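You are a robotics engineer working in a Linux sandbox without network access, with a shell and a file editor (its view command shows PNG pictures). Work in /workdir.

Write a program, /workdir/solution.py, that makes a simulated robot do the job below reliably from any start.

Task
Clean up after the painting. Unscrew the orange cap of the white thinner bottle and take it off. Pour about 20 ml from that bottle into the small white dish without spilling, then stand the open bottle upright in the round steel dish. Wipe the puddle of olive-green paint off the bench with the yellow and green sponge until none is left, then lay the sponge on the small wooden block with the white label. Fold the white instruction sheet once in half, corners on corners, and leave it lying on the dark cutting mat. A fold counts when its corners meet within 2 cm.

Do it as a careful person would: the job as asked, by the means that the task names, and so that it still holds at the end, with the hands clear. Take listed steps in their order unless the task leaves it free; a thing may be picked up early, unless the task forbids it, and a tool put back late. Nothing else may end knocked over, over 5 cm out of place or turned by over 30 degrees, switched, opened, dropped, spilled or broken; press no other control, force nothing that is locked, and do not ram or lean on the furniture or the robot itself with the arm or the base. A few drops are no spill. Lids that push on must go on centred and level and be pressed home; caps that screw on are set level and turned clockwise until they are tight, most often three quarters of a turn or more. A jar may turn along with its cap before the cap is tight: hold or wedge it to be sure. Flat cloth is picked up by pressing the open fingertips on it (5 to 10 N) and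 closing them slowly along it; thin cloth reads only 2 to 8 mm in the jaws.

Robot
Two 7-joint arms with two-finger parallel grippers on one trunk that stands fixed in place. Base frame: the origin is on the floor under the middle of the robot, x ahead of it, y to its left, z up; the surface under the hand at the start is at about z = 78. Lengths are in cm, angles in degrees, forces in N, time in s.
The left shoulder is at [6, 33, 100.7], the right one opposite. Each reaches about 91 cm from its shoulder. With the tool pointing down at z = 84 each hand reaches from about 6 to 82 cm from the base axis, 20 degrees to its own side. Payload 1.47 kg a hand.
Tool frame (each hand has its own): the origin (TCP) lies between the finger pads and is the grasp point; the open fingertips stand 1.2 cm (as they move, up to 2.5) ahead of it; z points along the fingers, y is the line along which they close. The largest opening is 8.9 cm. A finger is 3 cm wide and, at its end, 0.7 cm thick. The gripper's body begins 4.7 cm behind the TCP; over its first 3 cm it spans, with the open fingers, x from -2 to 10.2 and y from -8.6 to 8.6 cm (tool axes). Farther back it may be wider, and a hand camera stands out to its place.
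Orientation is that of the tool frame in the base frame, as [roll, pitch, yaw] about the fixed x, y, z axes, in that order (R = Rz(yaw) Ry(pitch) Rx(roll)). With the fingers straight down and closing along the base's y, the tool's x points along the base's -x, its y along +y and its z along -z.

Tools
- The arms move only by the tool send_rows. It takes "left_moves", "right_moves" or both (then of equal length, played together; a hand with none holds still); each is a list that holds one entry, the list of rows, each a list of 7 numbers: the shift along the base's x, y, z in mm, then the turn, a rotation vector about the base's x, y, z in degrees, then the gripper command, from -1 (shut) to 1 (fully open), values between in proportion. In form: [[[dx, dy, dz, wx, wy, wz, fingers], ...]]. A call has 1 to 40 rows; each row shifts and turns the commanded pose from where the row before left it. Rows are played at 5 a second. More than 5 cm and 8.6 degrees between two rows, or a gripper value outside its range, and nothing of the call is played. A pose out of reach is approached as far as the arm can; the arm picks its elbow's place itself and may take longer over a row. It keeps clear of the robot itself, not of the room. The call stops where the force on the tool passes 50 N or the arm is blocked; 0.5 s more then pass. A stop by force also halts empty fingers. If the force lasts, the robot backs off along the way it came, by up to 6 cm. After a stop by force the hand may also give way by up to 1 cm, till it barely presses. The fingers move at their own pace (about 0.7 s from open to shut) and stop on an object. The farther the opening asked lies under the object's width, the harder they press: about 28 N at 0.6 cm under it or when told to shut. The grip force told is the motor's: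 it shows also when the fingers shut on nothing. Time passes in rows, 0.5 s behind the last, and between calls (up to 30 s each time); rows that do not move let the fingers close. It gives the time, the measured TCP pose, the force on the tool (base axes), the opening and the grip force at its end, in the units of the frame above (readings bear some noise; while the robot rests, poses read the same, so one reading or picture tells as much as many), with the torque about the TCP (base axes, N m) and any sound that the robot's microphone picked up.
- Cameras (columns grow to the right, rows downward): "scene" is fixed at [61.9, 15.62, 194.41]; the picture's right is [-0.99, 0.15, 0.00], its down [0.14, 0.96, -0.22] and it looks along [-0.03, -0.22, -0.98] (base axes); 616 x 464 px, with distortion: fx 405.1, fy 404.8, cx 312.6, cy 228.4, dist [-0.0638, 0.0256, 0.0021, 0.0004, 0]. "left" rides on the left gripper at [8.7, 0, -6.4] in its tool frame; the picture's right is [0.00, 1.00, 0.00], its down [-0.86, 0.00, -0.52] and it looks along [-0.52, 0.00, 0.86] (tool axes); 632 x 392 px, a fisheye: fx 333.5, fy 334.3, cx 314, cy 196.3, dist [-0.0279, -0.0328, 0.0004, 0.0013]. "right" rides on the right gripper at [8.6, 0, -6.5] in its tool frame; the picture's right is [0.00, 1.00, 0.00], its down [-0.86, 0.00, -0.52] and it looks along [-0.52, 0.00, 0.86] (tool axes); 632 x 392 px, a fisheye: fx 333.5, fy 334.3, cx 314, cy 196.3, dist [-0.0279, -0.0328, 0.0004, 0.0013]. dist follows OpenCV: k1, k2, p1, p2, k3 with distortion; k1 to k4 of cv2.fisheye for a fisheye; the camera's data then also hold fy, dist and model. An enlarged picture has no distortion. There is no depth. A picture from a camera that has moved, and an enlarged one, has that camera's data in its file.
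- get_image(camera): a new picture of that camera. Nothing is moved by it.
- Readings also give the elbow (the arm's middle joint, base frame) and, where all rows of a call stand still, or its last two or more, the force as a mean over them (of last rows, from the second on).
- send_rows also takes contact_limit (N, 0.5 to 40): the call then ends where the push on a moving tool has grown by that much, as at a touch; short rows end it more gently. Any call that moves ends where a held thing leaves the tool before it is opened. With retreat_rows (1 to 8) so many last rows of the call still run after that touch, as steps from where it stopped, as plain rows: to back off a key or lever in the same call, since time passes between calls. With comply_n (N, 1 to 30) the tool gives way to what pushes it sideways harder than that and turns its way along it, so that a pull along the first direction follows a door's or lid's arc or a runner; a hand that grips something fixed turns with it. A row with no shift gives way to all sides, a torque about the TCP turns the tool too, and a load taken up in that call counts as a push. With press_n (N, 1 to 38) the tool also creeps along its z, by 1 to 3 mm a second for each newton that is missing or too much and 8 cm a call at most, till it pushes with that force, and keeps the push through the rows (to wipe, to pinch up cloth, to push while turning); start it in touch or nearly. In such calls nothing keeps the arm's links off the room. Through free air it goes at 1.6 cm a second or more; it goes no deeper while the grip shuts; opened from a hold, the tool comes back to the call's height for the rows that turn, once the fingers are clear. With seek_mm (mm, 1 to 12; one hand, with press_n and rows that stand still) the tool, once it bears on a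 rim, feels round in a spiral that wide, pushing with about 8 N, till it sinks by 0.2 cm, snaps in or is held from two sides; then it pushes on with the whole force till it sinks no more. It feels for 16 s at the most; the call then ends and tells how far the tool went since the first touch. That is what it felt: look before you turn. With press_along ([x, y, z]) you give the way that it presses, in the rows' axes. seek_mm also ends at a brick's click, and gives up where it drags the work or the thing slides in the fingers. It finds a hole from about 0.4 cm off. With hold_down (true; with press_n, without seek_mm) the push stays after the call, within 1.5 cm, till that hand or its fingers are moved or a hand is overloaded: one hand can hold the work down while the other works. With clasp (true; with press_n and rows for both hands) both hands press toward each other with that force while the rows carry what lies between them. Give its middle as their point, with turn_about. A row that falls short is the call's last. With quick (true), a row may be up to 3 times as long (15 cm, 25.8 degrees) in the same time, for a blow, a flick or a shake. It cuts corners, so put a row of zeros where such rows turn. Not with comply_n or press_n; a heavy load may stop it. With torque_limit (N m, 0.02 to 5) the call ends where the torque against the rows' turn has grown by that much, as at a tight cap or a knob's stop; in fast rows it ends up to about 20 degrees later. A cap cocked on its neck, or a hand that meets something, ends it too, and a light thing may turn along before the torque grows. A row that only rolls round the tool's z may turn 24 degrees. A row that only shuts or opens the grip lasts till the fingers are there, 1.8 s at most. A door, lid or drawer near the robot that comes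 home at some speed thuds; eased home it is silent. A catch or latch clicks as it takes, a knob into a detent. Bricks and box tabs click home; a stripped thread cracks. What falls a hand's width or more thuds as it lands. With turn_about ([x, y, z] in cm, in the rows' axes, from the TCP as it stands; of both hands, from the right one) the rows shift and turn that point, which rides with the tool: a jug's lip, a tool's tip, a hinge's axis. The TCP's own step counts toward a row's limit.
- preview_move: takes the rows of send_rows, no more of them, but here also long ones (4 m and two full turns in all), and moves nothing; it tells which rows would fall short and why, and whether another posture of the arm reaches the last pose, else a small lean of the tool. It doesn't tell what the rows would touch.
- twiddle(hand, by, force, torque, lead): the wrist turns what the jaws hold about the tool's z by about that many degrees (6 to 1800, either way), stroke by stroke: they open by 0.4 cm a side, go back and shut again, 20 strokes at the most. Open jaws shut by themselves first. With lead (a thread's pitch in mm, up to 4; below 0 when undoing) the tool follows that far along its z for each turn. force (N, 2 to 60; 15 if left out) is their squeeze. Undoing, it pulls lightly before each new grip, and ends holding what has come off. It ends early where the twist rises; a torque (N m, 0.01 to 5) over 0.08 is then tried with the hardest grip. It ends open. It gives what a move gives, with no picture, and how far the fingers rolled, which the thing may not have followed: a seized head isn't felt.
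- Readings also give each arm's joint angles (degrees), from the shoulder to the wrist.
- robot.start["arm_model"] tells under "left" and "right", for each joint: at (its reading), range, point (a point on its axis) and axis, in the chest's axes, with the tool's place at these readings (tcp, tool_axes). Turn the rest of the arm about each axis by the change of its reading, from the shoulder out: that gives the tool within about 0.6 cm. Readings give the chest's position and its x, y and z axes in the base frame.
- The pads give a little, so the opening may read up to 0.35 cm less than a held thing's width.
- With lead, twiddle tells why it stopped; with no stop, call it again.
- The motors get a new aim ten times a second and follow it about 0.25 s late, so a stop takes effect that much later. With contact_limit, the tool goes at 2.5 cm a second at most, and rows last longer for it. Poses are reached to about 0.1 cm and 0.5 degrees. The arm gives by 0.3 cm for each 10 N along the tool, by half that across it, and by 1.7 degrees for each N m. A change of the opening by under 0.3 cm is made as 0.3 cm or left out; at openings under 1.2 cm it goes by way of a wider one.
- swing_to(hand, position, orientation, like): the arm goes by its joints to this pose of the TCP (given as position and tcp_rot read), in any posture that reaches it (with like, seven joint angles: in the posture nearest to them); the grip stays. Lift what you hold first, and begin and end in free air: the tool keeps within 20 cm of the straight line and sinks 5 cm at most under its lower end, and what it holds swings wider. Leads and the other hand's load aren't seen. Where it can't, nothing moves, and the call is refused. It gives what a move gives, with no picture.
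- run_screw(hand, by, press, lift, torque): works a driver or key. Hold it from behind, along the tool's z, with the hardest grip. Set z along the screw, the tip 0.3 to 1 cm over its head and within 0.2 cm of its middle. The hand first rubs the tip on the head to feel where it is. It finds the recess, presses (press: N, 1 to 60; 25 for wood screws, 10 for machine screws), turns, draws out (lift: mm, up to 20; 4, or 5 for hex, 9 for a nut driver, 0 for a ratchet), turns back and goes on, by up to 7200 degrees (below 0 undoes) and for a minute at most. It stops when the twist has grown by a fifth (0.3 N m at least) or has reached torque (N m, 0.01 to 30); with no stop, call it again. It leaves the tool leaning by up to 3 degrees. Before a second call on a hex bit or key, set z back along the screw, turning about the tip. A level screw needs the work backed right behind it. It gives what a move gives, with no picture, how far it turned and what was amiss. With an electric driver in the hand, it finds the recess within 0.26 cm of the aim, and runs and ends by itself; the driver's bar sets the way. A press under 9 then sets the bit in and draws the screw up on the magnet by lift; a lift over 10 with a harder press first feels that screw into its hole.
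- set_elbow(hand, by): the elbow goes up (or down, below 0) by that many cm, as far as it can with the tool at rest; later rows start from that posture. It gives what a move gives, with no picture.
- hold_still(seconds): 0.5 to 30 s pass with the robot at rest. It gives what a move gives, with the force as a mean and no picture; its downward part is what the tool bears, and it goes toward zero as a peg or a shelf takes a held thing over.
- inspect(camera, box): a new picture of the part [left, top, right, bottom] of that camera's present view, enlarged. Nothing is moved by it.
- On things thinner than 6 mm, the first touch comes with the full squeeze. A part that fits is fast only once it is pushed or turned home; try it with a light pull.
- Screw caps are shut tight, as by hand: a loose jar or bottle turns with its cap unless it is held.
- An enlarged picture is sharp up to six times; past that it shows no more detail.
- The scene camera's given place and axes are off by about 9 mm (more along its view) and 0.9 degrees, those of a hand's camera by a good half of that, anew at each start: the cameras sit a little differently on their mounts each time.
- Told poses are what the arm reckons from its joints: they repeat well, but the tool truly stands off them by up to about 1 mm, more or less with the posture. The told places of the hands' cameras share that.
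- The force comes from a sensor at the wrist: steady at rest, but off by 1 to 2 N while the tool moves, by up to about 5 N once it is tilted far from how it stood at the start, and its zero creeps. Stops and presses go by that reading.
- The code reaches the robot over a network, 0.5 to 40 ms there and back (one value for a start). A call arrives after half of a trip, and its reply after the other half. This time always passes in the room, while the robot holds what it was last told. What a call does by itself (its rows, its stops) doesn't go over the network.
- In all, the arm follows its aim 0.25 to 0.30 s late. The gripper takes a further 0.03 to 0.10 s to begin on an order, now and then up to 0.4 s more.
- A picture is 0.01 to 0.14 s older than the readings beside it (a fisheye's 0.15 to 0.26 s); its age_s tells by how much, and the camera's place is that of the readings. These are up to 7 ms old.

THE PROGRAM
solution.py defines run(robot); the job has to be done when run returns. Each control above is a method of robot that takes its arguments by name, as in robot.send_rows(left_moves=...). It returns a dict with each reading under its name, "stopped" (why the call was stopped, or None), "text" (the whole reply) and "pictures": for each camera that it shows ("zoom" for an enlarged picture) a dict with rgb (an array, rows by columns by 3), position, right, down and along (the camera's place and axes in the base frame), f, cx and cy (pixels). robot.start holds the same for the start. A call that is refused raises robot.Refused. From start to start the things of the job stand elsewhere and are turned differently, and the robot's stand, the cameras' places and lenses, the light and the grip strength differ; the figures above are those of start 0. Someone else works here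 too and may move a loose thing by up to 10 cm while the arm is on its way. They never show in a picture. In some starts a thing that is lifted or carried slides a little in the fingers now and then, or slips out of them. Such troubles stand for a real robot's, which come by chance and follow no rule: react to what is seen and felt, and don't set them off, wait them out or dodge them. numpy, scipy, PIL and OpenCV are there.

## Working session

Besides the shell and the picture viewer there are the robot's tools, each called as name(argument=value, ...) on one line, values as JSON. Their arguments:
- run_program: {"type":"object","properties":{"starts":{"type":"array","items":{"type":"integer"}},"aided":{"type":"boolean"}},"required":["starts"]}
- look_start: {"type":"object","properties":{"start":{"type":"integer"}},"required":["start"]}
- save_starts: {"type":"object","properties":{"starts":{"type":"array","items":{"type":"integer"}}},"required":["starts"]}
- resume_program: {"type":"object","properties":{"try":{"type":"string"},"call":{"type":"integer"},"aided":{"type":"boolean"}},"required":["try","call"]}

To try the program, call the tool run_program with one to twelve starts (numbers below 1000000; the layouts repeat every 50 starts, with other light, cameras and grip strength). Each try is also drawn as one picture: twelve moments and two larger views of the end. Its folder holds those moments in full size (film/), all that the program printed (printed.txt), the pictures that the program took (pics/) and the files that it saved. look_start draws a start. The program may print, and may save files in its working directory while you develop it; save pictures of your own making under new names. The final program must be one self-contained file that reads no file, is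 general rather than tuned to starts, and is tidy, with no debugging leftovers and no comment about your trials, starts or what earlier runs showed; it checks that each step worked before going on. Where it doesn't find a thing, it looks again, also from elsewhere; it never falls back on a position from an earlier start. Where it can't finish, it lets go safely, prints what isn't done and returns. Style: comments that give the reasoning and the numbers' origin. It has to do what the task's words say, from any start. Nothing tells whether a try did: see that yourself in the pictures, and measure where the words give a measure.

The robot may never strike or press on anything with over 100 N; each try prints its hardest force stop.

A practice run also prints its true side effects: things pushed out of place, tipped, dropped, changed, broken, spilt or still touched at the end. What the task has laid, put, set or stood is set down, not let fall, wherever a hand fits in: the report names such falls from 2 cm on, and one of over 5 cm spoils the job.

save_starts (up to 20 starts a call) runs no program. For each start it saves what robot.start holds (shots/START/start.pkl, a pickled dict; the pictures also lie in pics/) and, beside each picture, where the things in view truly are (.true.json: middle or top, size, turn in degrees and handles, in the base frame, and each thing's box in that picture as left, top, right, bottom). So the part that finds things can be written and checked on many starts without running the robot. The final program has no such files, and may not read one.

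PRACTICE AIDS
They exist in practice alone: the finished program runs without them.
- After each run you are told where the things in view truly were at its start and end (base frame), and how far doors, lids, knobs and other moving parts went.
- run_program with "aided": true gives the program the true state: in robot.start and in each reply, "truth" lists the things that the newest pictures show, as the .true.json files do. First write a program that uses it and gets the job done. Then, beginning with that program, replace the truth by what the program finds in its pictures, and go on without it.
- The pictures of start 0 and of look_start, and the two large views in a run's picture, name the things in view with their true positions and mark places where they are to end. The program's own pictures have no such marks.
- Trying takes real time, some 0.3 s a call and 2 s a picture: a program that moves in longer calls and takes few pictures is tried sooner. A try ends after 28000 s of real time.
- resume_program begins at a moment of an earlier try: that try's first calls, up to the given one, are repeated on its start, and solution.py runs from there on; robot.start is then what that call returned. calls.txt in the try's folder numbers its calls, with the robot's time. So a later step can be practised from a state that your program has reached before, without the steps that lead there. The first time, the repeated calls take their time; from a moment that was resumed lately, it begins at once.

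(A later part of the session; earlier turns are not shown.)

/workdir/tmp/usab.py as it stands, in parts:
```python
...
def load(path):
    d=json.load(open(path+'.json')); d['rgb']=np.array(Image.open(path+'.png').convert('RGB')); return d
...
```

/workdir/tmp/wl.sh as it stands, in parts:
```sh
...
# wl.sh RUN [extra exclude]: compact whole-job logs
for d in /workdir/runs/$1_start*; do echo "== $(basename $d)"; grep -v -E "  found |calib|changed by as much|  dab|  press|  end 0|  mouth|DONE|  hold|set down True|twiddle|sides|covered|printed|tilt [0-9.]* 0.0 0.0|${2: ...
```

run_program(starts=[12023,12037,12039,13001,13003,13007,13010,13015,13018,13022,13031,13035])

```text
start 12023: the program ran to its end; ended at 631 s after 326 calls; force stops 0; side effects: none; picture: runs/057_start12023/film.png
truly, at the start (base frame, cm): thinner bottle middle [47.0, -38.7, 83.8], turned 4.0 degrees; white mixing dish middle [42.1, -4.1, 79.1], turned 78.0 degrees; dish top [48.2, 22.0, 79.4], turned 114.0 degrees; sponge middle [27.4, 36.1, 79.6]; wooden display base middle [29.0, -30.9, 78.9], turned 9.0 degrees; instruction sheet middle [65.7, 2.5, 78.3], its own corners [[50.2, 11.8, 78.0], [51.7, -8.9, 78.0], [81.1, -6.8, 78.3], [79.6, 13.9, 78.4]], 100% lying open; cutting mat top [75.3, 3.8, 78.3], turned -90.0 degrees; thinner cap middle [47.0, -38.7, 89.2], turned 4.0 degrees; timer dial middle [57.5, -33.5, 82.8], turned to 0.0 degrees (shut 0.0, open 355.0); steel parts dish middle [48.2, 22.0, 80.1], turned 114.0 degrees; kitchen timer middle [57.5, -33.5, 79.7], turned -90.0 degrees; black computer mouse middle [63.0, -21.9, 80.1], turned -87.0 degrees; right mouse button middle [65.6, -23.5, 81.0], turned to -0.0 degrees (shut 0.0, open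 2.0); left mouse button middle [65.3, -20.0, 81.0], turned to -0.0 degrees (shut 0.0, open 2.0)
truly, at the end (base frame, cm): thinner bottle middle [48.0, 21.9, 85.2], turned -91.0 degrees; white mixing dish middle [42.1, -4.1, 79.1], turned 78.0 degrees; dish top [48.2, 22.0, 79.4], turned 114.0 degrees; sponge middle [29.0, -31.0, 81.3]; wooden display base middle [29.0, -30.9, 78.9], turned 9.0 degrees; instruction sheet middle [73.4, 0.3, 78.5], its own corners [[79.8, 11.1, 78.4], [81.1, -9.6, 78.5], [81.2, -9.6, 78.3], [79.9, 11.2, 78.3]], 52% lying open; cutting mat top [75.3, 3.8, 78.3], turned -90.0 degrees; thinner cap middle [39.9, 44.9, 78.7], turned -56.0 degrees; timer dial middle [57.5, -33.5, 82.8], turned to 0.0 degrees (shut 0.0, open 355.0); wooden stirrer middle [55.7, 60.5, 78.1], turned -88.0 degrees; tweezer leg middle [53.7, -65.9, 78.4], turned to -0.0 degrees (shut 0.0, open 6.0); steel tweezers middle [54.3, -66.7, 78.4], turned -90.0 degrees; pencil middle [60.0, -57.5, 78.4], turned -2.0 degrees; yellow paint brush middle [59.2, 59.0, 78.2], turned -96.0 degrees; kitchen timer middle [57.5, -33.5, 79.7], turned -90.0 degrees; lamp head middle [74.0, 46.8, 117.3], turned to 0.0 degrees (shut -25.0, open 45.0)
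truly, parts that move: timer dial turns from 0 (shut) to 355 (open) degrees: 0 at the start, 0 to 0 on the way, 0 at the end; right mouse button turns from 0 (shut) to 2 (open) degrees: -0 at the start, -0 to -0 on the way, -0 at the end; left mouse button turns from 0 (shut) to 2 (open) degrees: -0 at the start, -0 to -0 on the way, -0 at the end; lamp head turns from -25 (shut) to 45 (open) degrees: 0 at the start, 0 to 0 on the way, 0 at the end; scroll wheel turns from 0 (shut) to 360 (open) degrees: 0 at the start, 0 to 0 on the way, 0 at the end; tweezer leg turns from 0 (shut) to 6 (open) degrees: -0 at the start, -0 to -0 on the way, -0 at the end; nipper handle turns from 0 (shut) to 18 (open) degrees: -0 at the start, -0 to -0 on the way, -0 at the end
The job is done. real 2319

start 12037: the program ran to its end; ended at 606 s after 317 calls; force stops 0; side effects: none; picture: runs/057_start12037/film.png
truly, at the start (base frame, cm): thinner bottle middle [47.8, -27.9, 83.8], turned 53.0 degrees; white mixing dish middle [28.9, -4.2, 79.1], turned -168.0 degrees; dish top [28.1, 36.7, 79.4], turned -112.0 degrees; sponge middle [47.8, 36.7, 79.6]; wooden display base middle [34.4, -28.1, 78.9], turned -153.0 degrees; instruction sheet middle [65.7, 2.5, 78.3], its own corners [[50.2, 11.8, 78.0], [51.7, -8.9, 78.0], [81.1, -6.8, 78.3], [79.6, 13.9, 78.4]], 100% lying open; cutting mat top [75.3, 3.8, 78.3], turned -90.0 degrees; thinner cap middle [47.8, -27.9, 89.2], turned 53.0 degrees; timer dial middle [57.5, -33.5, 82.8], turned to 0.0 degrees (shut 0.0, open 355.0); steel parts dish middle [28.1, 36.7, 80.1], turned -112.0 degrees; kitchen timer middle [57.5, -33.5, 79.7], turned -90.0 degrees; black computer mouse middle [63.0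, -21.9, 80.1], turned -87.0 degrees; left mouse button middle [65.3, -20.0, 81.0], turned to -0.0 degrees (shut 0.0, open 2.0)
truly, at the end (base frame, cm): thinner bottle middle [27.8, 36.9, 85.2], turned -26.0 degrees; white mixing dish middle [28.9, -4.2, 79.1], turned -168.0 degrees; dish top [28.1, 36.7, 79.4], turned -112.0 degrees; sponge middle [34.6, -28.1, 81.3]; wooden display base middle [34.4, -28.1, 78.9], turned -153.0 degrees; instruction sheet middle [71.8, 0.1, 78.7], its own corners [[78.0, 11.0, 78.5], [79.6, -9.8, 78.4], [79.8, -9.8, 78.3], [78.2, 11.0, 78.3]], 52% lying open; cutting mat top [75.3, 3.8, 78.3], turned -90.0 degrees; thinner cap middle [38.5, 46.9, 78.7], turned -4.0 degrees; steel parts dish middle [28.1, 36.7, 80.1], turned -112.0 degrees; timer dial middle [57.5, -33.5, 82.8], turned to 0.0 degrees (shut 0.0, open 355.0); wooden stirrer middle [55.7, 60.5, 78.1], turned -88.0 degrees; tweezer leg middle [53.7, -65.9, 78.4], turned to -0.0 degrees (shut 0.0, open 6.0); steel tweezers middle [54.3, -66.7, 78.4], turned -90.0 degrees; pencil middle [60.0, -57.5, 78.4], turned -2.0 degrees; yellow paint brush middle [59.2, 59.0, 78.2], turned -96.0 degrees; kitchen timer middle [57.5, -33.5, 79.7], turned -90.0 degrees
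truly, parts that move: timer dial turns from 0 (shut) to 355 (open) degrees: 0 at the start, 0 to 0 on the way, 0 at the end; left mouse button turns from 0 (shut) to 2 (open) degrees: -0 at the start, -0 to -0 on the way, -0 at the end; lamp head turns from -25 (shut) to 45 (open) degrees: 0 at the start, 0 to 0 on the way, 0 at the end; right mouse button turns from 0 (shut) to 2 (open) degrees: -0 at the start, -0 to -0 on the way, -0 at the end; scroll wheel turns from 0 (shut) to 360 (open) degrees: 0 at the start, 0 to 0 on the way, 0 at the end; tweezer leg turns from 0 (shut) to 6 (open) degrees: -0 at the start, -0 to -0 on the way, -0 at the end; nipper handle turns from 0 (shut) to 18 (open) degrees: -0 at the start, -0 to -0 on the way, -0 at the end
The job is done. real 2314

start 12039: the program ran to its end; ended at 609 s after 326 calls; force stops 0; side effects: none; picture: runs/057_start12039/film.png
truly, at the start (base frame, cm): thinner bottle middle [42.6, -30.7, 83.8], turned -123.0 degrees; white mixing dish middle [30.8, -7.9, 79.1], turned -96.0 degrees; dish top [43.3, 39.7, 79.4], turned -40.0 degrees; sponge middle [28.8, 27.6, 79.6]; wooden display base middle [27.1, -37.1, 78.9], turned -78.0 degrees; instruction sheet middle [60.7, 2.5, 78.3], its own corners [[45.2, 11.8, 78.0], [46.7, -8.9, 78.0], [76.1, -6.8, 78.3], [74.6, 13.9, 78.4]], 100% lying open; cutting mat top [70.3, 3.8, 78.3], turned -90.0 degrees; thinner cap middle [42.6, -30.7, 89.2], turned -123.0 degrees; timer dial middle [52.5, -33.5, 82.8], turned to 0.0 degrees (shut 0.0, open 355.0); kitchen timer middle [52.5, -33.5, 79.7], turned -90.0 degrees; black computer mouse middle [58.0, -21.9, 80.1], turned -87.0 degrees; right mouse button middle [60.6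, -23.5, 81.0], turned to -0.0 degrees (shut 0.0, open 2.0); left mouse button middle [60.3, -20.0, 81.0], turned to -0.0 degrees (shut 0.0, open 2.0); curved black tubing middle [60.0, 18.8, 78.4]
truly, at the end (base frame, cm): thinner bottle middle [43.2, 39.7, 85.2], turned 159.0 degrees; white mixing dish middle [30.8, -7.9, 79.1], turned -96.0 degrees; dish top [43.3, 39.7, 79.4], turned -40.0 degrees; sponge middle [27.3, -37.1, 81.3]; wooden display base middle [27.1, -37.1, 78.9], turned -78.0 degrees; instruction sheet middle [67.8, 0.4, 78.6], its own corners [[74.2, 11.3, 78.6], [75.5, -9.5, 78.4], [75.6, -9.5, 78.3], [74.4, 11.2, 78.4]], 52% lying open; cutting mat top [70.3, 3.8, 78.3], turned -90.0 degrees; thinner cap middle [33.1, 51.5, 78.7], turned 178.0 degrees; steel parts dish middle [43.3, 39.7, 80.1], turned -40.0 degrees; timer dial middle [52.5, -33.5, 82.8], turned to 0.0 degrees (shut 0.0, open 355.0); wooden stirrer middle [50.7, 60.5, 78.1], turned -88.0 degrees; lamp head middle [69.0, 46.8, 117.3], turned to 0.0 degrees (shut -25.0, open 45.0); tweezer leg middle [48.7, -65.9, 78.4], turned to -0.0 degrees (shut 0.0, open 6.0); pencil middle [55.0, -57.5, 78.4], turned -2.0 degrees; steel tweezers middle [49.3, -66.7, 78.4], turned -90.0 degrees; yellow paint brush middle [54.2, 59.0, 78.2], turned -96.0 degrees
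truly, parts that move: timer dial turns from 0 (shut) to 355 (open) degrees: 0 at the start, 0 to 0 on the way, 0 at the end; right mouse button turns from 0 (shut) to 2 (open) degrees: -0 at the start, -0 to -0 on the way, -0 at the end; left mouse button turns from 0 (shut) to 2 (open) degrees: -0 at the start, -0 to -0 on the way, -0 at the end; lamp head turns from -25 (shut) to 45 (open) degrees: 0 at the start, 0 to 0 on the way, 0 at the end; scroll wheel turns from 0 (shut) to 360 (open) degrees: 0 at the start, 0 to 0 on the way, 0 at the end; tweezer leg turns from 0 (shut) to 6 (open) degrees: -0 at the start, -0 to -0 on the way, -0 at the end; nipper handle turns from 0 (shut) to 18 (open) degrees: -0 at the start, -0 to -0 on the way, -0 at the end
The job is done. real 2330

start 13001: the program ran to its end; ended at 578 s after 304 calls; force stops 0; side effects: none; picture: runs/057_start13001/film.png
truly, at the start (base frame, cm): thinner bottle middle [42.9, -27.0, 83.8], turned 173.0 degrees; white mixing dish middle [32.6, -21.9, 79.1], turned -138.0 degrees; dish top [45.3, 39.7, 79.4], turned 33.0 degrees; sponge middle [30.8, 33.6, 79.6]; wooden display base middle [33.2, -34.9, 78.9], turned 180.0 degrees; instruction sheet middle [65.7, -2.5, 78.3], its own corners [[50.2, 6.8, 78.0], [51.7, -13.9, 78.0], [81.1, -11.8, 78.3], [79.6, 8.9, 78.4]], 100% lying open; cutting mat top [75.3, -1.2, 78.3], turned -90.0 degrees; thinner cap middle [42.9, -27.0, 89.2], turned 173.0 degrees; timer dial middle [57.5, -38.5, 82.8], turned to 0.0 degrees (shut 0.0, open 355.0); black computer mouse middle [63.0, -26.9, 80.1], turned -87.0 degrees; left mouse button middle [65.3, -25.0, 81.0], turned to -0.0 degrees (shut 0.0, open 2.0);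 kitchen timer middle [57.5, -38.5, 79.7], turned -90.0 degrees; right mouse button middle [65.6, -28.5, 81.0], turned to -0.0 degrees (shut 0.0, open 2.0); steel parts dish middle [45.3, 39.7, 80.1], turned 33.0 degrees
truly, at the end (base frame, cm): thinner bottle middle [45.0, 39.6, 85.2], turned 79.0 degrees; white mixing dish middle [32.6, -21.9, 79.1], turned -138.0 degrees; dish top [45.3, 39.7, 79.4], turned 33.0 degrees; sponge middle [33.3, -34.9, 81.3]; wooden display base middle [33.2, -34.9, 78.9], turned 180.0 degrees; instruction sheet middle [71.9, -4.6, 78.6], its own corners [[78.0, 6.3, 78.6], [79.7, -14.4, 78.4], [79.9, -14.4, 78.3], [78.2, 6.3, 78.4]], 52% lying open; cutting mat top [75.3, -1.2, 78.3], turned -90.0 degrees; thinner cap middle [36.8, 52.4, 78.7], turned 99.0 degrees; steel parts dish middle [45.3, 39.7, 80.1], turned 33.0 degrees; timer dial middle [57.5, -38.5, 82.8], turned to 0.0 degrees (shut 0.0, open 355.0); wooden stirrer middle [55.7, 55.5, 78.1], turned -88.0 degrees; kitchen timer middle [57.5, -38.5, 79.7], turned -90.0 degrees; yellow paint brush middle [59.2, 54.0, 78.2], turned -96.0 degrees; pencil middle [60.0, -62.5, 78.4], turned -2.0 degrees; tweezer leg middle [53.7, -70.9, 78.4], turned to -0.0 degrees (shut 0.0, open 6.0); steel tweezers middle [54.3, -71.7, 78.4], turned -90.0 degrees
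truly, parts that move: timer dial turns from 0 (shut) to 355 (open) degrees: 0 at the start, 0 to 0 on the way, 0 at the end; left mouse button turns from 0 (shut) to 2 (open) degrees: -0 at the start, -0 to -0 on the way, -0 at the end; right mouse button turns from 0 (shut) to 2 (open) degrees: -0 at the start, -0 to -0 on the way, -0 at the end; lamp head turns from -25 (shut) to 45 (open) degrees: 0 at the start, 0 to 0 on the way, 0 at the end; scroll wheel turns from 0 (shut) to 360 (open) degrees: 0 at the start, 0 to 0 on the way, 0 at the end; tweezer leg turns from 0 (shut) to 6 (open) degrees: -0 at the start, -0 to -0 on the way, -0 at the end; nipper handle turns from 0 (shut) to 18 (open) degrees: -0 at the start, -0 to -0 on the way, -0 at the end
The job is done. real 2131

start 13003: the program ran to its end; ended at 531 s after 285 calls; force stops 0; side effects: none; picture: runs/057_start13003/film.png
truly, at the start (base frame, cm): thinner bottle middle [42.1, -16.5, 83.8], turned 103.0 degrees; white mixing dish middle [32.4, -26.8, 79.1], turned 88.0 degrees; dish top [40.2, 48.5, 79.4], turned 20.0 degrees; sponge middle [44.1, 17.4, 79.6]; wooden display base middle [35.6, -43.0, 78.9], turned -57.0 degrees; instruction sheet middle [65.7, 2.5, 78.3], its own corners [[50.2, 11.8, 78.0], [51.7, -8.9, 78.0], [81.1, -6.8, 78.3], [79.6, 13.9, 78.4]], 100% lying open; cutting mat top [75.3, 3.8, 78.3], turned -90.0 degrees; thinner cap middle [42.1, -16.5, 89.2], turned 103.0 degrees; curved black tubing middle [65.0, 18.9, 78.4]; narrow sprue middle [69.8, 25.7, 78.7], turned -90.0 degrees; steel parts dish middle [40.2, 48.5, 80.1], turned 20.0 degrees; timer dial middle [57.5, -33.5, 82.8], turned to 0.0 degrees (shut 0.0, open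 355.0); kitchen timer middle [57.5, -33.5, 79.7], turned -90.0 degrees; black rubber tyre middle [78.6, 17.2, 79.0]; black computer mouse middle [63.0, -21.9, 80.1], turned -87.0 degrees; left mouse button middle [65.3, -20.0, 81.0], turned to -0.0 degrees (shut 0.0, open 2.0)
truly, at the end (base frame, cm): thinner bottle middle [39.8, 48.3, 85.2], turned 8.0 degrees; white mixing dish middle [32.4, -26.8, 79.1], turned 88.0 degrees; dish top [40.2, 48.5, 79.4], turned 20.0 degrees; sponge middle [35.6, -42.9, 81.3]; wooden display base middle [35.6, -43.0, 78.9], turned -57.0 degrees; instruction sheet middle [71.9, 0.4, 78.7], its own corners [[78.0, 11.3, 78.6], [79.8, -9.4, 78.4], [79.9, -9.4, 78.3], [78.2, 11.3, 78.4]], 52% lying open; cutting mat top [75.3, 3.8, 78.3], turned -90.0 degrees; steel parts dish middle [40.2, 48.5, 80.1], turned 20.0 degrees; thinner cap middle [40.2, 34.9, 78.7], turned -17.0 degrees; timer dial middle [57.5, -33.5, 82.8], turned to 0.0 degrees (shut 0.0, open 355.0); wooden stirrer middle [55.7, 60.5, 78.1], turned -88.0 degrees; tweezer leg middle [53.7, -65.9, 78.4], turned to -0.0 degrees (shut 0.0, open 6.0); steel tweezers middle [54.3, -66.7, 78.4], turned -90.0 degrees; pencil middle [60.0, -57.5, 78.4], turned -2.0 degrees; yellow paint brush middle [59.2, 59.1, 78.2], turned -96.0 degrees; kitchen timer middle [57.5, -33.5, 79.7], turned -90.0 degrees
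truly, parts that move: timer dial turns from 0 (shut) to 355 (open) degrees: 0 at the start, 0 to 0 on the way, 0 at the end; left mouse button turns from 0 (shut) to 2 (open) degrees: -0 at the start, -0 to -0 on the way, -0 at the end; right mouse button turns from 0 (shut) to 2 (open) degrees: -0 at the start, -0 to -0 on the way, -0 at the end; lamp head turns from -25 (shut) to 45 (open) degrees: 0 at the start, 0 to 0 on the way, 0 at the end; scroll wheel turns from 0 (shut) to 360 (open) degrees: 0 at the start, 0 to 0 on the way, 0 at the end; tweezer leg turns from 0 (shut) to 6 (open) degrees: -0 at the start, -0 to -0 on the way, -0 at the end; nipper handle turns from 0 (shut) to 18 (open) degrees: -0 at the start, -0 to -0 on the way, -0 at the end
The job is done. real 2029

start 13007: the program ran to its end; ended at 640 s after 321 calls; force stops 0; side effects: none; picture: runs/057_start13007/film.png
truly, at the start (base frame, cm): thinner bottle middle [46.7, -12.8, 83.8], turned -21.0 degrees; white mixing dish middle [34.4, -8.8, 79.1], turned -75.0 degrees; dish top [45.3, 27.9, 79.4], turned -88.0 degrees; sponge middle [27.1, 33.3, 79.6]; wooden display base middle [33.9, -24.2, 78.9], turned -65.0 degrees; instruction sheet middle [65.7, 2.5, 78.3], its own corners [[50.2, 11.8, 78.0], [51.7, -8.9, 78.0], [81.1, -6.8, 78.3], [79.6, 13.9, 78.4]], 100% lying open; cutting mat top [75.3, 3.8, 78.3], turned -90.0 degrees; thinner cap middle [46.7, -12.8, 89.2], turned -21.0 degrees; steel parts dish middle [45.3, 27.9, 80.1], turned -88.0 degrees; timer dial middle [57.5, -33.5, 82.8], turned to 0.0 degrees (shut 0.0, open 355.0); black computer mouse middle [63.0, -21.9, 80.1], turned -87.0 degrees; left mouse button middle [65.3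, -20.0, 81.0], turned to -0.0 degrees (shut 0.0, open 2.0); kitchen timer middle [57.5, -33.5, 79.7], turned -90.0 degrees; right mouse button middle [65.6, -23.5, 81.0], turned to -0.0 degrees (shut 0.0, open 2.0); curved black tubing middle [65.0, 18.8, 78.4]; narrow sprue middle [69.8, 25.7, 78.7], turned -90.0 degrees
truly, at the end (base frame, cm): thinner bottle middle [45.1, 27.8, 85.2], turned -147.0 degrees; white mixing dish middle [34.4, -8.8, 79.1], turned -75.0 degrees; sponge middle [33.8, -24.3, 81.3]; wooden display base middle [33.9, -24.2, 78.9], turned -65.0 degrees; instruction sheet middle [72.0, 0.3, 78.5], its own corners [[78.3, 11.2, 78.4], [80.0, -9.5, 78.4], [80.1, -9.5, 78.3], [78.4, 11.3, 78.3]], 51% lying open; cutting mat top [75.3, 3.8, 78.3], turned -90.0 degrees; thinner cap middle [40.1, 44.9, 78.7], turned -126.0 degrees; steel parts dish middle [45.3, 27.9, 80.1], turned -88.0 degrees; timer dial middle [57.5, -33.5, 82.8], turned to 0.0 degrees (shut 0.0, open 355.0); wooden stirrer middle [55.7, 60.5, 78.1], turned -88.0 degrees; tweezer leg middle [53.7, -65.9, 78.4], turned to -0.0 degrees (shut 0.0, open 6.0); steel tweezers middle [54.3, -66.7, 78.4], turned -90.0 degrees; pencil middle [60.0, -57.5, 78.4], turned -2.0 degrees; yellow paint brush middle [59.2, 59.0, 78.2], turned -96.0 degrees; kitchen timer middle [57.5, -33.5, 79.7], turned -90.0 degrees; blue paint brush middle [63.1, 61.5, 78.3], turned -85.0 degrees
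truly, parts that move: timer dial turns from 0 (shut) to 355 (open) degrees: 0 at the start, 0 to 0 on the way, 0 at the end; left mouse button turns from 0 (shut) to 2 (open) degrees: -0 at the start, -0 to -0 on the way, -0 at the end; right mouse button turns from 0 (shut) to 2 (open) degrees: -0 at the start, -0 to -0 on the way, -0 at the end; nipper handle turns from 0 (shut) to 18 (open) degrees: -0 at the start, -0 to -0 on the way, -0 at the end; scroll wheel turns from 0 (shut) to 360 (open) degrees: 0 at the start, 0 to 0 on the way, 0 at the end; tweezer leg turns from 0 (shut) to 6 (open) degrees: -0 at the start, -0 to -0 on the way, -0 at the end
The job is done. real 2498

start 13010: the program ran to its end; ended at 567 s after 301 calls; force stops 0; side effects: none; picture: runs/057_start13010/film.png
truly, at the start (base frame, cm): thinner bottle middle [33.5, -42.2, 83.8], turned 99.0 degrees; white mixing dish middle [35.0, -9.0, 79.1], turned -1.0 degrees; dish top [37.8, 38.1, 79.4], turned 27.0 degrees; sponge middle [35.6, 10.5, 79.6]; wooden display base middle [32.8, -29.8, 78.9], turned 142.0 degrees; instruction sheet middle [65.7, -2.5, 78.3], its own corners [[50.2, 6.8, 78.0], [51.7, -13.9, 78.0], [81.1, -11.8, 78.3], [79.6, 8.9, 78.4]], 100% lying open; cutting mat top [75.3, -1.2, 78.3], turned -90.0 degrees; thinner cap middle [33.5, -42.2, 89.2], turned 99.0 degrees; timer dial middle [57.5, -38.5, 82.8], turned to 0.0 degrees (shut 0.0, open 355.0); kitchen timer middle [57.5, -38.5, 79.7], turned -90.0 degrees; black computer mouse middle [63.0, -26.9, 80.1], turned -87.0 degrees; right mouse button middle [65.6, -28.5, 81.0], turned to -0.0 degrees (shut 0.0, open 2.0); left mouse button middle [65.3, -25.0, 81.0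], turned to -0.0 degrees (shut 0.0, open 2.0); curved black tubing middle [65.0, 13.8, 78.4]; steel parts dish middle [37.8, 38.1, 80.1], turned 27.0 degrees; narrow sprue middle [69.8, 20.7, 78.7], turned -90.0 degrees
truly, at the end (base frame, cm): thinner bottle middle [37.8, 38.1, 85.2], turned 33.0 degrees; white mixing dish middle [35.0, -9.0, 79.1], turned -1.0 degrees; dish top [37.8, 38.1, 79.4], turned 27.0 degrees; sponge middle [32.9, -29.8, 81.3]; wooden display base middle [32.8, -29.8, 78.9], turned 142.0 degrees; instruction sheet middle [72.0, -4.2, 78.5], its own corners [[78.1, 6.9, 78.6], [80.1, -13.8, 78.7], [80.1, -13.9, 78.3], [78.3, 6.8, 78.4]], 52% lying open; cutting mat top [75.3, -1.2, 78.3], turned -90.0 degrees; thinner cap middle [42.6, 52.9, 78.7], turned 55.0 degrees; steel parts dish middle [37.8, 38.1, 80.1], turned 27.0 degrees; timer dial middle [57.5, -38.5, 82.8], turned to 0.0 degrees (shut 0.0, open 355.0); wooden stirrer middle [55.7, 55.5, 78.1], turned -88.0 degrees; kitchen timer middle [57.5, -38.5, 79.7], turned -90.0 degrees; yellow paint brush middle [59.2, 54.0, 78.2], turned -96.0 degrees; pencil middle [60.0, -62.5, 78.4], turned -2.0 degrees; tweezer leg middle [53.7, -70.9, 78.4], turned to -0.0 degrees (shut 0.0, open 6.0); steel tweezers middle [54.3, -71.7, 78.4], turned -90.0 degrees
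truly, parts that move: timer dial turns from 0 (shut) to 355 (open) degrees: 0 at the start, 0 to 0 on the way, 0 at the end; right mouse button turns from 0 (shut) to 2 (open) degrees: -0 at the start, -0 to -0 on the way, -0 at the end; left mouse button turns from 0 (shut) to 2 (open) degrees: -0 at the start, -0 to -0 on the way, -0 at the end; lamp head turns from -25 (shut) to 45 (open) degrees: 0 at the start, 0 to 0 on the way, 0 at the end; scroll wheel turns from 0 (shut) to 360 (open) degrees: 0 at the start, 0 to 0 on the way, 0 at the end; tweezer leg turns from 0 (shut) to 6 (open) degrees: -0 at the start, -0 to -0 on the way, -0 at the end; nipper handle turns from 0 (shut) to 18 (open) degrees: -0 at the start, -0 to -0 on the way, -0 at the end
The job is done. real 2105

start 13015: the program ran to its end; ended at 813 s after 390 calls; force stops 0; side effects: none; picture: runs/057_start13015/film.png
truly, at the start (base frame, cm): thinner bottle middle [47.0, -34.1, 83.8], turned -37.0 degrees; white mixing dish middle [32.2, -14.9, 79.1], turned -79.0 degrees; dish top [35.1, 36.5, 79.4], turned -103.0 degrees; sponge middle [30.9, 15.4, 79.6]; wooden display base middle [35.1, -28.8, 78.9], turned -2.0 degrees; instruction sheet middle [65.7, -2.5, 78.3], its own corners [[50.2, 6.8, 78.0], [51.7, -13.9, 78.0], [81.1, -11.8, 78.3], [79.6, 8.9, 78.4]], 100% lying open; cutting mat top [75.3, -1.2, 78.3], turned -90.0 degrees; thinner cap middle [47.0, -34.1, 89.2], turned -37.0 degrees; timer dial middle [57.5, -38.5, 82.8], turned to 0.0 degrees (shut 0.0, open 355.0); kitchen timer middle [57.5, -38.5, 79.7], turned -90.0 degrees; black computer mouse middle [63.0, -26.9, 80.1], turned -87.0 degrees; left mouse button middle [65.3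, -25.0, 81.0], turned to -0.0 degrees (shut 0.0, open 2.0); right mouse button middle [65.6, -28.5, 81.0], turned to -0.0 degrees (shut 0.0, open 2.0); steel parts dish middle [35.1, 36.5, 80.1], turned -103.0 degrees
truly, at the end (base frame, cm): thinner bottle middle [34.6, 36.6, 85.2], turned -125.0 degrees; white mixing dish middle [32.2, -14.9, 79.1], turned -79.0 degrees; dish top [35.1, 36.5, 79.4], turned -103.0 degrees; sponge middle [35.2, -28.8, 81.3]; wooden display base middle [35.1, -28.8, 78.9], turned -2.0 degrees; instruction sheet middle [72.0, -4.7, 78.6], its own corners [[77.0, 6.9, 78.6], [80.8, -13.5, 78.4], [80.7, -14.0, 78.3], [77.5, 6.6, 78.4]], 52% lying open; cutting mat top [75.3, -1.2, 78.3], turned -90.0 degrees; thinner cap middle [43.4, 51.0, 78.7], turned -91.0 degrees; steel parts dish middle [35.1, 36.5, 80.1], turned -103.0 degrees; timer dial middle [57.5, -38.5, 82.8], turned to 0.0 degrees (shut 0.0, open 355.0); wooden stirrer middle [55.7, 55.5, 78.1], turned -88.0 degrees; kitchen timer middle [57.5, -38.5, 79.7], turned -90.0 degrees; yellow paint brush middle [59.2, 54.0, 78.2], turned -96.0 degrees; pencil middle [60.0, -62.5, 78.4], turned -2.0 degrees; tweezer leg middle [53.7, -70.9, 78.4], turned to -0.0 degrees (shut 0.0, open 6.0); steel tweezers middle [54.3, -71.7, 78.4], turned -90.0 degrees
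truly, parts that move: timer dial turns from 0 (shut) to 355 (open) degrees: 0 at the start, 0 to 0 on the way, 0 at the end; left mouse button turns from 0 (shut) to 2 (open) degrees: -0 at the start, -0 to -0 on the way, -0 at the end; right mouse button turns from 0 (shut) to 2 (open) degrees: -0 at the start, -0 to -0 on the way, -0 at the end; lamp head turns from -25 (shut) to 45 (open) degrees: 0 at the start, 0 to 0 on the way, 0 at the end; scroll wheel turns from 0 (shut) to 360 (open) degrees: 0 at the start, 0 to 0 on the way, 0 at the end; tweezer leg turns from 0 (shut) to 6 (open) degrees: -0 at the start, -0 to -0 on the way, -0 at the end; nipper handle turns from 0 (shut) to 18 (open) degrees: -0 at the start, -0 to -0 on the way, -0 at the end
Not done: wiping up the paint (about 0.11 square cm of paint are left) real 3257

start 13018: the program ran to its end; ended at 600 s after 310 calls; force stops 0; side effects: none; picture: runs/057_start13018/film.png
truly, at the start (base frame, cm): thinner bottle middle [36.2, -8.7, 83.8], turned -162.0 degrees; white mixing dish middle [26.8, -1.4, 79.1], turned -44.0 degrees; dish top [33.4, 20.3, 79.4], turned 164.0 degrees; sponge middle [31.5, 37.7, 79.6]; wooden display base middle [43.2, -37.8, 78.9], turned 113.0 degrees; instruction sheet middle [65.7, 2.5, 78.3], its own corners [[50.2, 11.8, 78.0], [51.7, -8.9, 78.0], [81.1, -6.8, 78.3], [79.6, 13.9, 78.4]], 100% lying open; cutting mat top [75.3, 3.8, 78.3], turned -90.0 degrees; thinner cap middle [36.2, -8.7, 89.2], turned -162.0 degrees; timer dial middle [57.5, -33.5, 82.8], turned to 0.0 degrees (shut 0.0, open 355.0); black computer mouse middle [63.0, -21.9, 80.1], turned -87.0 degrees; left mouse button middle [65.3, -20.0, 81.0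], turned to -0.0 degrees (shut 0.0, open 2.0); right mouse button middle [65.6, -23.5, 81.0], turned to -0.0 degrees (shut 0.0, open 2.0); kitchen timer middle [57.5, -33.5, 79.7], turned -90.0 degrees; steel parts dish middle [33.4, 20.3, 80.1], turned 164.0 degrees; blue sprue nippers middle [75.9, -18.1, 78.7], turned -90.0 degrees; nipper handle middle [75.9, -21.9, 78.7], turned to -0.0 degrees (shut 0.0, open 18.0)
truly, at the end (base frame, cm): thinner bottle middle [33.2, 20.1, 85.2], turned 52.0 degrees; white mixing dish middle [26.8, -1.4, 79.1], turned -44.0 degrees; dish top [33.4, 20.3, 79.4], turned 164.0 degrees; sponge middle [43.2, -37.7, 81.3]; wooden display base middle [43.2, -37.8, 78.9], turned 113.0 degrees; instruction sheet middle [72.0, 0.6, 78.6], its own corners [[78.4, 11.4, 78.6], [79.8, -9.3, 78.4], [79.9, -9.3, 78.3], [78.5, 11.4, 78.4]], 52% lying open; cutting mat top [75.3, 3.8, 78.3], turned -90.0 degrees; thinner cap middle [42.9, 46.0, 78.7], turned 94.0 degrees; timer dial middle [57.5, -33.5, 82.8], turned to 0.0 degrees (shut 0.0, open 355.0); wooden stirrer middle [55.7, 60.5, 78.1], turned -88.0 degrees; tweezer leg middle [53.7, -65.9, 78.4], turned to -0.0 degrees (shut 0.0, open 6.0); steel tweezers middle [54.3, -66.7, 78.4], turned -90.0 degrees; pencil middle [60.0, -57.5, 78.4], turned -2.0 degrees; kitchen timer middle [57.5, -33.5, 79.7], turned -90.0 degrees; yellow paint brush middle [59.2, 59.0, 78.2], turned -96.0 degrees; steel parts dish middle [33.4, 20.3, 80.1], turned 164.0 degrees
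truly, parts that move: timer dial turns from 0 (shut) to 355 (open) degrees: 0 at the start, 0 to 0 on the way, 0 at the end; left mouse button turns from 0 (shut) to 2 (open) degrees: -0 at the start, -0 to -0 on the way, -0 at the end; right mouse button turns from 0 (shut) to 2 (open) degrees: -0 at the start, -0 to -0 on the way, -0 at the end; nipper handle turns from 0 (shut) to 18 (open) degrees: -0 at the start, -0 to -0 on the way, -0 at the end; lamp head turns from -25 (shut) to 45 (open) degrees: 0 at the start, 0 to 0 on the way, 0 at the end; scroll wheel turns from 0 (shut) to 360 (open) degrees: 0 at the start, 0 to 0 on the way, 0 at the end; tweezer leg turns from 0 (shut) to 6 (open) degrees: -0 at the start, -0 to -0 on the way, -0 at the end
The job is done. real 2301

start 13022: the program ran to its end; ended at 644 s after 343 calls; force stops 0; side effects: none; picture: runs/057_start13022/film.png
truly, at the start (base frame, cm): thinner bottle middle [28.6, -31.7, 83.8], turned -158.0 degrees; white mixing dish middle [32.4, -22.8, 79.1], turned 111.0 degrees; dish top [46.8, 43.4, 79.4], turned -160.0 degrees; sponge middle [31.8, 30.9, 79.6]; wooden display base middle [39.6, -38.4, 78.9], turned 176.0 degrees; instruction sheet middle [65.7, 2.5, 78.3], its own corners [[50.2, 11.8, 78.0], [51.7, -8.9, 78.0], [81.1, -6.8, 78.3], [79.6, 13.9, 78.4]], 100% lying open; cutting mat top [75.3, 3.8, 78.3], turned -90.0 degrees; thinner cap middle [28.6, -31.7, 89.2], turned -158.0 degrees; timer dial middle [57.5, -33.5, 82.8], turned to 0.0 degrees (shut 0.0, open 355.0); kitchen timer middle [57.5, -33.5, 79.7], turned -90.0 degrees; black computer mouse middle [63.0, -21.9, 80.1], turned -87.0 degrees; left mouse button middle [65.3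, -20.0, 81.0], turned to -0.0 degrees (shut 0.0, open 2.0); right mouse button middle [65.6, -23.5, 81.0], turned to -0.0 degrees (shut 0.0, open 2.0); narrow sprue middle [69.8, 25.7, 78.7], turned -90.0 degrees; steel parts dish middle [46.8, 43.4, 80.1], turned -160.0 degrees; black rubber tyre middle [78.7, 17.2, 79.0]
truly, at the end (base frame, cm): thinner bottle middle [46.7, 43.2, 85.2], turned 163.0 degrees; white mixing dish middle [32.4, -22.8, 79.1], turned 111.0 degrees; dish top [46.8, 43.4, 79.4], turned -160.0 degrees; sponge middle [39.3, -38.3, 81.3]; wooden display base middle [39.6, -38.4, 78.9], turned 176.0 degrees; instruction sheet middle [71.5, 0.6, 78.5], its own corners [[78.7, 10.9, 79.2], [78.5, -9.8, 78.4], [78.4, -10.0, 78.3], [78.9, 10.8, 78.4]], 52% lying open; cutting mat top [75.3, 3.8, 78.3], turned -90.0 degrees; steel parts dish middle [46.8, 43.4, 80.1], turned -160.0 degrees; thinner cap middle [45.2, 30.5, 78.7], turned 145.0 degrees; timer dial middle [57.5, -33.5, 82.8], turned to 0.0 degrees (shut 0.0, open 355.0); wooden stirrer middle [55.7, 60.5, 78.1], turned -88.0 degrees; tweezer leg middle [53.7, -65.9, 78.4], turned to -0.0 degrees (shut 0.0, open 6.0); steel tweezers middle [54.3, -66.7, 78.4], turned -90.0 degrees; pencil middle [60.0, -57.5, 78.4], turned -2.0 degrees; kitchen timer middle [57.5, -33.5, 79.7], turned -90.0 degrees; yellow paint brush middle [59.2, 59.0, 78.2], turned -96.0 degrees
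truly, parts that move: timer dial turns from 0 (shut) to 355 (open) degrees: 0 at the start, 0 to 0 on the way, 0 at the end; left mouse button turns from 0 (shut) to 2 (open) degrees: -0 at the start, -0 to -0 on the way, -0 at the end; right mouse button turns from 0 (shut) to 2 (open) degrees: -0 at the start, -0 to -0 on the way, -0 at the end; lamp head turns from -25 (shut) to 45 (open) degrees: 0 at the start, 0 to 0 on the way, 0 at the end; scroll wheel turns from 0 (shut) to 360 (open) degrees: 0 at the start, 0 to 0 on the way, 0 at the end; tweezer leg turns from 0 (shut) to 6 (open) degrees: -0 at the start, -0 to -0 on the way, -0 at the end; nipper handle turns from 0 (shut) to 18 (open) degrees: -0 at the start, -0 to -0 on the way, -0 at the end
The job is done. real 2237

start 13031: the program ran to its end; ended at 580 s after 308 calls; force stops 0; side effects: none; picture: runs/057_start13031/film.png
truly, at the start (base frame, cm): thinner bottle middle [44.8, -22.9, 83.8], turned 98.0 degrees; white mixing dish middle [34.8, -14.0, 79.1], turned 21.0 degrees; dish top [43.5, 43.3, 79.4], turned 41.0 degrees; sponge middle [27.8, 34.4, 79.6]; wooden display base middle [33.7, -43.3, 78.9], turned 67.0 degrees; instruction sheet middle [65.7, -2.5, 78.3], its own corners [[50.2, 6.8, 78.0], [51.7, -13.9, 78.0], [81.1, -11.8, 78.3], [79.6, 8.9, 78.4]], 100% lying open; cutting mat top [75.3, -1.2, 78.3], turned -90.0 degrees; thinner cap middle [44.8, -22.9, 89.2], turned 98.0 degrees; curved black tubing middle [65.0, 13.8, 78.4]; narrow sprue middle [69.8, 20.7, 78.7], turned -90.0 degrees; timer dial middle [57.5, -38.5, 82.8], turned to 0.0 degrees (shut 0.0, open 355.0); kitchen timer middle [57.5, -38.5, 79.7], turned -90.0 degrees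; black rubber tyre middle [78.7, 12.2, 79.0]; black computer mouse middle [63.0, -26.9, 80.1], turned -87.0 degrees; left mouse button middle [65.3, -25.0, 81.0], turned to -0.0 degrees (shut 0.0, open 2.0); right mouse button middle [65.6, -28.5, 81.0], turned to -0.0 degrees (shut 0.0, open 2.0)
truly, at the end (base frame, cm): thinner bottle middle [43.1, 43.4, 85.2], turned 11.0 degrees; white mixing dish middle [34.8, -14.0, 79.1], turned 21.0 degrees; dish top [43.5, 43.3, 79.4], turned 41.0 degrees; sponge middle [33.7, -43.2, 81.3]; wooden display base middle [33.7, -43.3, 78.9], turned 67.0 degrees; instruction sheet middle [72.0, -4.6, 78.5], its own corners [[78.4, 6.2, 78.4], [79.9, -14.4, 78.6], [80.0, -14.3, 78.3], [78.3, 6.4, 78.4]], 52% lying open; cutting mat top [75.3, -1.2, 78.3], turned -90.0 degrees; steel parts dish middle [43.5, 43.3, 80.1], turned 41.0 degrees; thinner cap middle [40.4, 29.9, 78.7], turned -7.0 degrees; timer dial middle [57.5, -38.5, 82.8], turned to 0.0 degrees (shut 0.0, open 355.0); wooden stirrer middle [55.7, 55.5, 78.1], turned -88.0 degrees; kitchen timer middle [57.5, -38.5, 79.7], turned -90.0 degrees; yellow paint brush middle [59.2, 54.0, 78.2], turned -96.0 degrees; pencil middle [60.0, -62.5, 78.4], turned -2.0 degrees; tweezer leg middle [53.7, -70.9, 78.4], turned to -0.0 degrees (shut 0.0, open 6.0); steel tweezers middle [54.3, -71.7, 78.4], turned -90.0 degrees
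truly, parts that move: timer dial turns from 0 (shut) to 355 (open) degrees: 0 at the start, 0 to 0 on the way, 0 at the end; left mouse button turns from 0 (shut) to 2 (open) degrees: -0 at the start, -0 to -0 on the way, -0 at the end; right mouse button turns from 0 (shut) to 2 (open) degrees: -0 at the start, -0 to -0 on the way, -0 at the end; scroll wheel turns from 0 (shut) to 360 (open) degrees: 0 at the start, 0 to 0 on the way, 0 at the end; lamp head turns from -25 (shut) to 45 (open) degrees: 0 at the start, 0 to 0 on the way, 0 at the end; tweezer leg turns from 0 (shut) to 6 (open) degrees: -0 at the start, -0 to -0 on the way, -0 at the end; nipper handle turns from 0 (shut) to 18 (open) degrees: -0 at the start, -0 to -0 on the way, -0 at the end
The job is done. real 2151

start 13035: the program ran to its end; ended at 559 s after 294 calls; force stops 0; side effects: none; picture: runs/057_start13035/film.png
truly, at the start (base frame, cm): thinner bottle middle [45.2, 0.2, 83.8], turned -107.0 degrees; white mixing dish middle [31.6, -1.2, 79.1], turned -31.0 degrees; dish top [38.2, 48.9, 79.4], turned 31.0 degrees; sponge middle [40.8, 31.3, 79.6]; wooden display base middle [28.0, -27.8, 78.9], turned -1.0 degrees; instruction sheet middle [65.7, 7.5, 78.3], its own corners [[50.2, 16.8, 78.0], [51.7, -3.9, 78.0], [81.1, -1.8, 78.3], [79.7, 18.9, 78.4]], 100% lying open; cutting mat top [75.3, 8.8, 78.3], turned -90.0 degrees; thinner cap middle [45.2, 0.2, 89.2], turned -107.0 degrees; timer dial middle [57.5, -28.5, 82.8], turned to 0.0 degrees (shut 0.0, open 355.0); black computer mouse middle [63.0, -16.9, 80.1], turned -87.0 degrees; left mouse button middle [65.3, -15.0, 81.0], turned to -0.0 degrees (shut 0.0, open 2.0); kitchen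 timer middle [57.5, -28.5, 79.7], turned -90.0 degrees; right mouse button middle [65.6, -18.5, 81.0], turned to -0.0 degrees (shut 0.0, open 2.0); steel parts dish middle [38.2, 48.9, 80.1], turned 31.0 degrees
truly, at the end (base frame, cm): thinner bottle middle [38.3, 48.8, 85.2], turned 159.0 degrees; white mixing dish middle [31.6, -1.2, 79.1], turned -31.0 degrees; sponge middle [28.0, -28.0, 81.3]; wooden display base middle [28.0, -27.8, 78.9], turned -1.0 degrees; instruction sheet middle [72.2, 5.6, 78.6], its own corners [[78.5, 16.5, 78.6], [80.1, -4.2, 78.4], [80.2, -4.2, 78.3], [78.6, 16.6, 78.4]], 51% lying open; cutting mat top [75.3, 8.8, 78.3], turned -90.0 degrees; steel parts dish middle [38.2, 48.9, 80.1], turned 31.0 degrees; thinner cap middle [51.5, 46.3, 78.7], turned 147.0 degrees; tweezer leg middle [53.7, -60.9, 78.4], turned to -0.0 degrees (shut 0.0, open 6.0); steel tweezers middle [54.3, -61.7, 78.4], turned -90.0 degrees; pencil middle [60.0, -52.5, 78.4], turned -2.0 degrees; wooden stirrer middle [55.7, 65.5, 78.1], turned -88.0 degrees; timer dial middle [57.5, -28.5, 82.8], turned to 0.0 degrees (shut 0.0, open 355.0); lamp head middle [74.0, 51.8, 117.3], turned to 0.0 degrees (shut -25.0, open 45.0); yellow paint brush middle [59.2, 64.0, 78.2], turned -96.0 degrees; kitchen timer middle [57.5, -28.5, 79.7], turned -90.0 degrees
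truly, parts that move: timer dial turns from 0 (shut) to 355 (open) degrees: 0 at the start, 0 to 0 on the way, 0 at the end; left mouse button turns from 0 (shut) to 2 (open) degrees: -0 at the start, -0 to -0 on the way, -0 at the end; right mouse button turns from 0 (shut) to 2 (open) degrees: -0 at the start, -0 to -0 on the way, -0 at the end; lamp head turns from -25 (shut) to 45 (open) degrees: 0 at the start, 0 to 0 on the way, 0 at the end; scroll wheel turns from 0 (shut) to 360 (open) degrees: 0 at the start, 0 to 0 on the way, 0 at the end; tweezer leg turns from 0 (shut) to 6 (open) degrees: -0 at the start, -0 to -0 on the way, -0 at the end; nipper handle turns from 0 (shut) to 18 (open) degrees: -0 at the start, -0 to -0 on the way, -0 at the end
The job is done. real 1988
```

```bash
cd /workdir && grep -E "^  (paint|plan)" runs/057_start13015/log.txt; cat tmp/showpaint.py; for f in runs/057*/log.txt; do echo $f $(grep -E "set down|settled|SLIP|RETRY|NOT found|SHORT|mismatch" $f | sed -E 's/set down True/sd/; s/([0-9]\.[0-9][0-9])[0-9]+/\1/g' | tr -s ' \n' ' '); done
```

```text
  paint 0 71.762 273.9
  plan 0 [array([37.69,  1.52]), array([38.94, -2.73]), array([37.94,  5.27])]
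  paint 1 0.648 330.6
  plan 30 [array([42.19, -1.73])]
  paint 2 0.512 357.4
  plan 30 [array([37.69, -4.48]), array([25.19,  7.52])]
  paint 3 0.277 394.8
  plan 30 [array([41.94, -2.23])]
  paint 4 0.266 420.5
  plan 30 [array([37.69, -4.23])]
  paint 5 0.215 445.6
  plan 30 [array([41.69, -1.73])]
  paint 6 0.195 470.4
  plan 30 [array([37.44, -3.23])]
  paint 7 0.258 494.4
  plan 30 [array([41.19, -0.73])]
  paint 8 0.078 519.3
  plan 30 [array([36.44, -3.48])]
  paint 9 0.152 543.2
  plan 30 [array([40.69, -1.48])]
  paint 10 0.137 569.2
  plan 30 [array([36.69, -3.48])]
  paint 11 0.109 594.9
  plan 30 [array([41.19, -0.73])]
  plan 0 2.5 0 46
import pickle,cv2,numpy as np,sys
rows=[]
for d in sys.argv[1:]:
    log=[e for e in pickle.load(open(f'/workdir/runs/{d}/log.pkl','rb')) if isinstance(e[0],str) and e[0]=='paint']
    pick=log if len(log)<=4 else [log[0],log[1],log[len(log)//2],log[-1]]
    ims=[]
    for e in pick:
        im=np.clip(e[1]*(110/np.median(e[1][...,0])),0,255).astype(np.uint8); ims.append(im[8:-8,8:-8])
    ims+= [np.zeros_like(ims[0])]*(4-len(ims)); rows.append(np.hstack(ims))
cv2.imwrite('/workdir/tmp/m.png',np.vstack(rows)[:,:,::-1])
runs/057_start12023/log.txt sd 0.05 sd 0.06 settled 20.77 sd -0.01 sd -0.00 sd -0.27 mismatch 0.12
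runs/057_start12037/log.txt sd -0.01 sd 0.06 settled 21.86 sd -0.01 sd 0.0 sd -0.28 mismatch 0.22
runs/057_start12039/log.txt sd 0.01 sd 0.03 settled 20.77 sd -0.01 sd 0.18 sd -0.07 mismatch 6.32e-14
runs/057_start13001/log.txt sd 0.05 sd 0.0 settled 19.15 sd 0.09 sd 0.06 sd -0.28 mismatch 6.32e-14
runs/057_start13003/log.txt sd 0.01 settled 19.42 sd -0.04 sd 0.02 mismatch 0.20
runs/057_start13007/log.txt sd -0.01 settled 19.15 sd -0.01 sd -0.03 sd -0.23 mismatch 0.22
runs/057_start13010/log.txt sd -0.04 sd 0.03 settled 17.82 sd 0.10 sd 0.07 mismatch 0.32
runs/057_start13015/log.txt sd 0.06 sd 0.06 settled 21.04 sd 0.40 sd -0.14 mismatch 0.29
runs/057_start13018/log.txt sd 0.03 settled 20.23 sd 0.21 sd -0.06 sd 0.00 mismatch 0.12
runs/057_start13022/log.txt SLIP right stopped in row 3 (right hand): the held thing left the tool; the commanded pose is now the measured one [ 28.29 -31.83 90.69] 42.7 2.57 21.5 sd 0.10 sd 0.0 settled 18.88 sd -0.06 sd -0.03 sd -0.12 mismatch 0.09
runs/057_start13031/log.txt sd 0.03 sd -0.01 settled 18.88 sd 1.01 sd -0.03 sd 0.02 mismatch 0.22
runs/057_start13035/log.txt sd 0.07 settled 18.88 sd -0.03 sd 0.24 sd -0.17 mismatch 0.12
```

```bash
cd /workdir && cat > tmp/showpaint2.py <<'EOF'
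import pickle,cv2,numpy as np,sys
from scipy import ndimage
log=[e for e in pickle.load(open(f'/workdir/runs/{sys.argv[1]}/log.pkl','rb')) if isinstance(e[0],str) and e[0]=='paint']
ims=[]
for k,e in enumerate(log):
    _,rgb,redness,warmth,bench=e
    im=np.clip(rgb*(130/np.median(rgb[...,0])),0,255).astype(np.uint8)
    paint = bench & (redness < np.median(redness[bench]) - 0.075) & (warmth > 0.3)
    paint = ndimage.binary_opening(paint, np.ones((2, 2)))
    ring=ndimage.binary_dilation(paint,iterations=8)&~ndimage.binary_dilation(paint,iterations=7)
    im[ring]=(0,255,255); im=np.ascontiguousarray(im[8:-8,8:-8]); cv2.putText(im,str(k),(5,20),0,0.7,(255,255,0),2); ims.append(im)
while len(ims)%4: ims.append(np.zeros_like(ims[0]))
cv2.imwrite('/workdir/tmp/m.png',np.vstack([np.hstack(ims[i:i+4]) for i in range(0,len(ims),4)])[:,:,::-1])
EOF
python tmp/showpaint2.py 057_start13015
```

```text
(no output)
```

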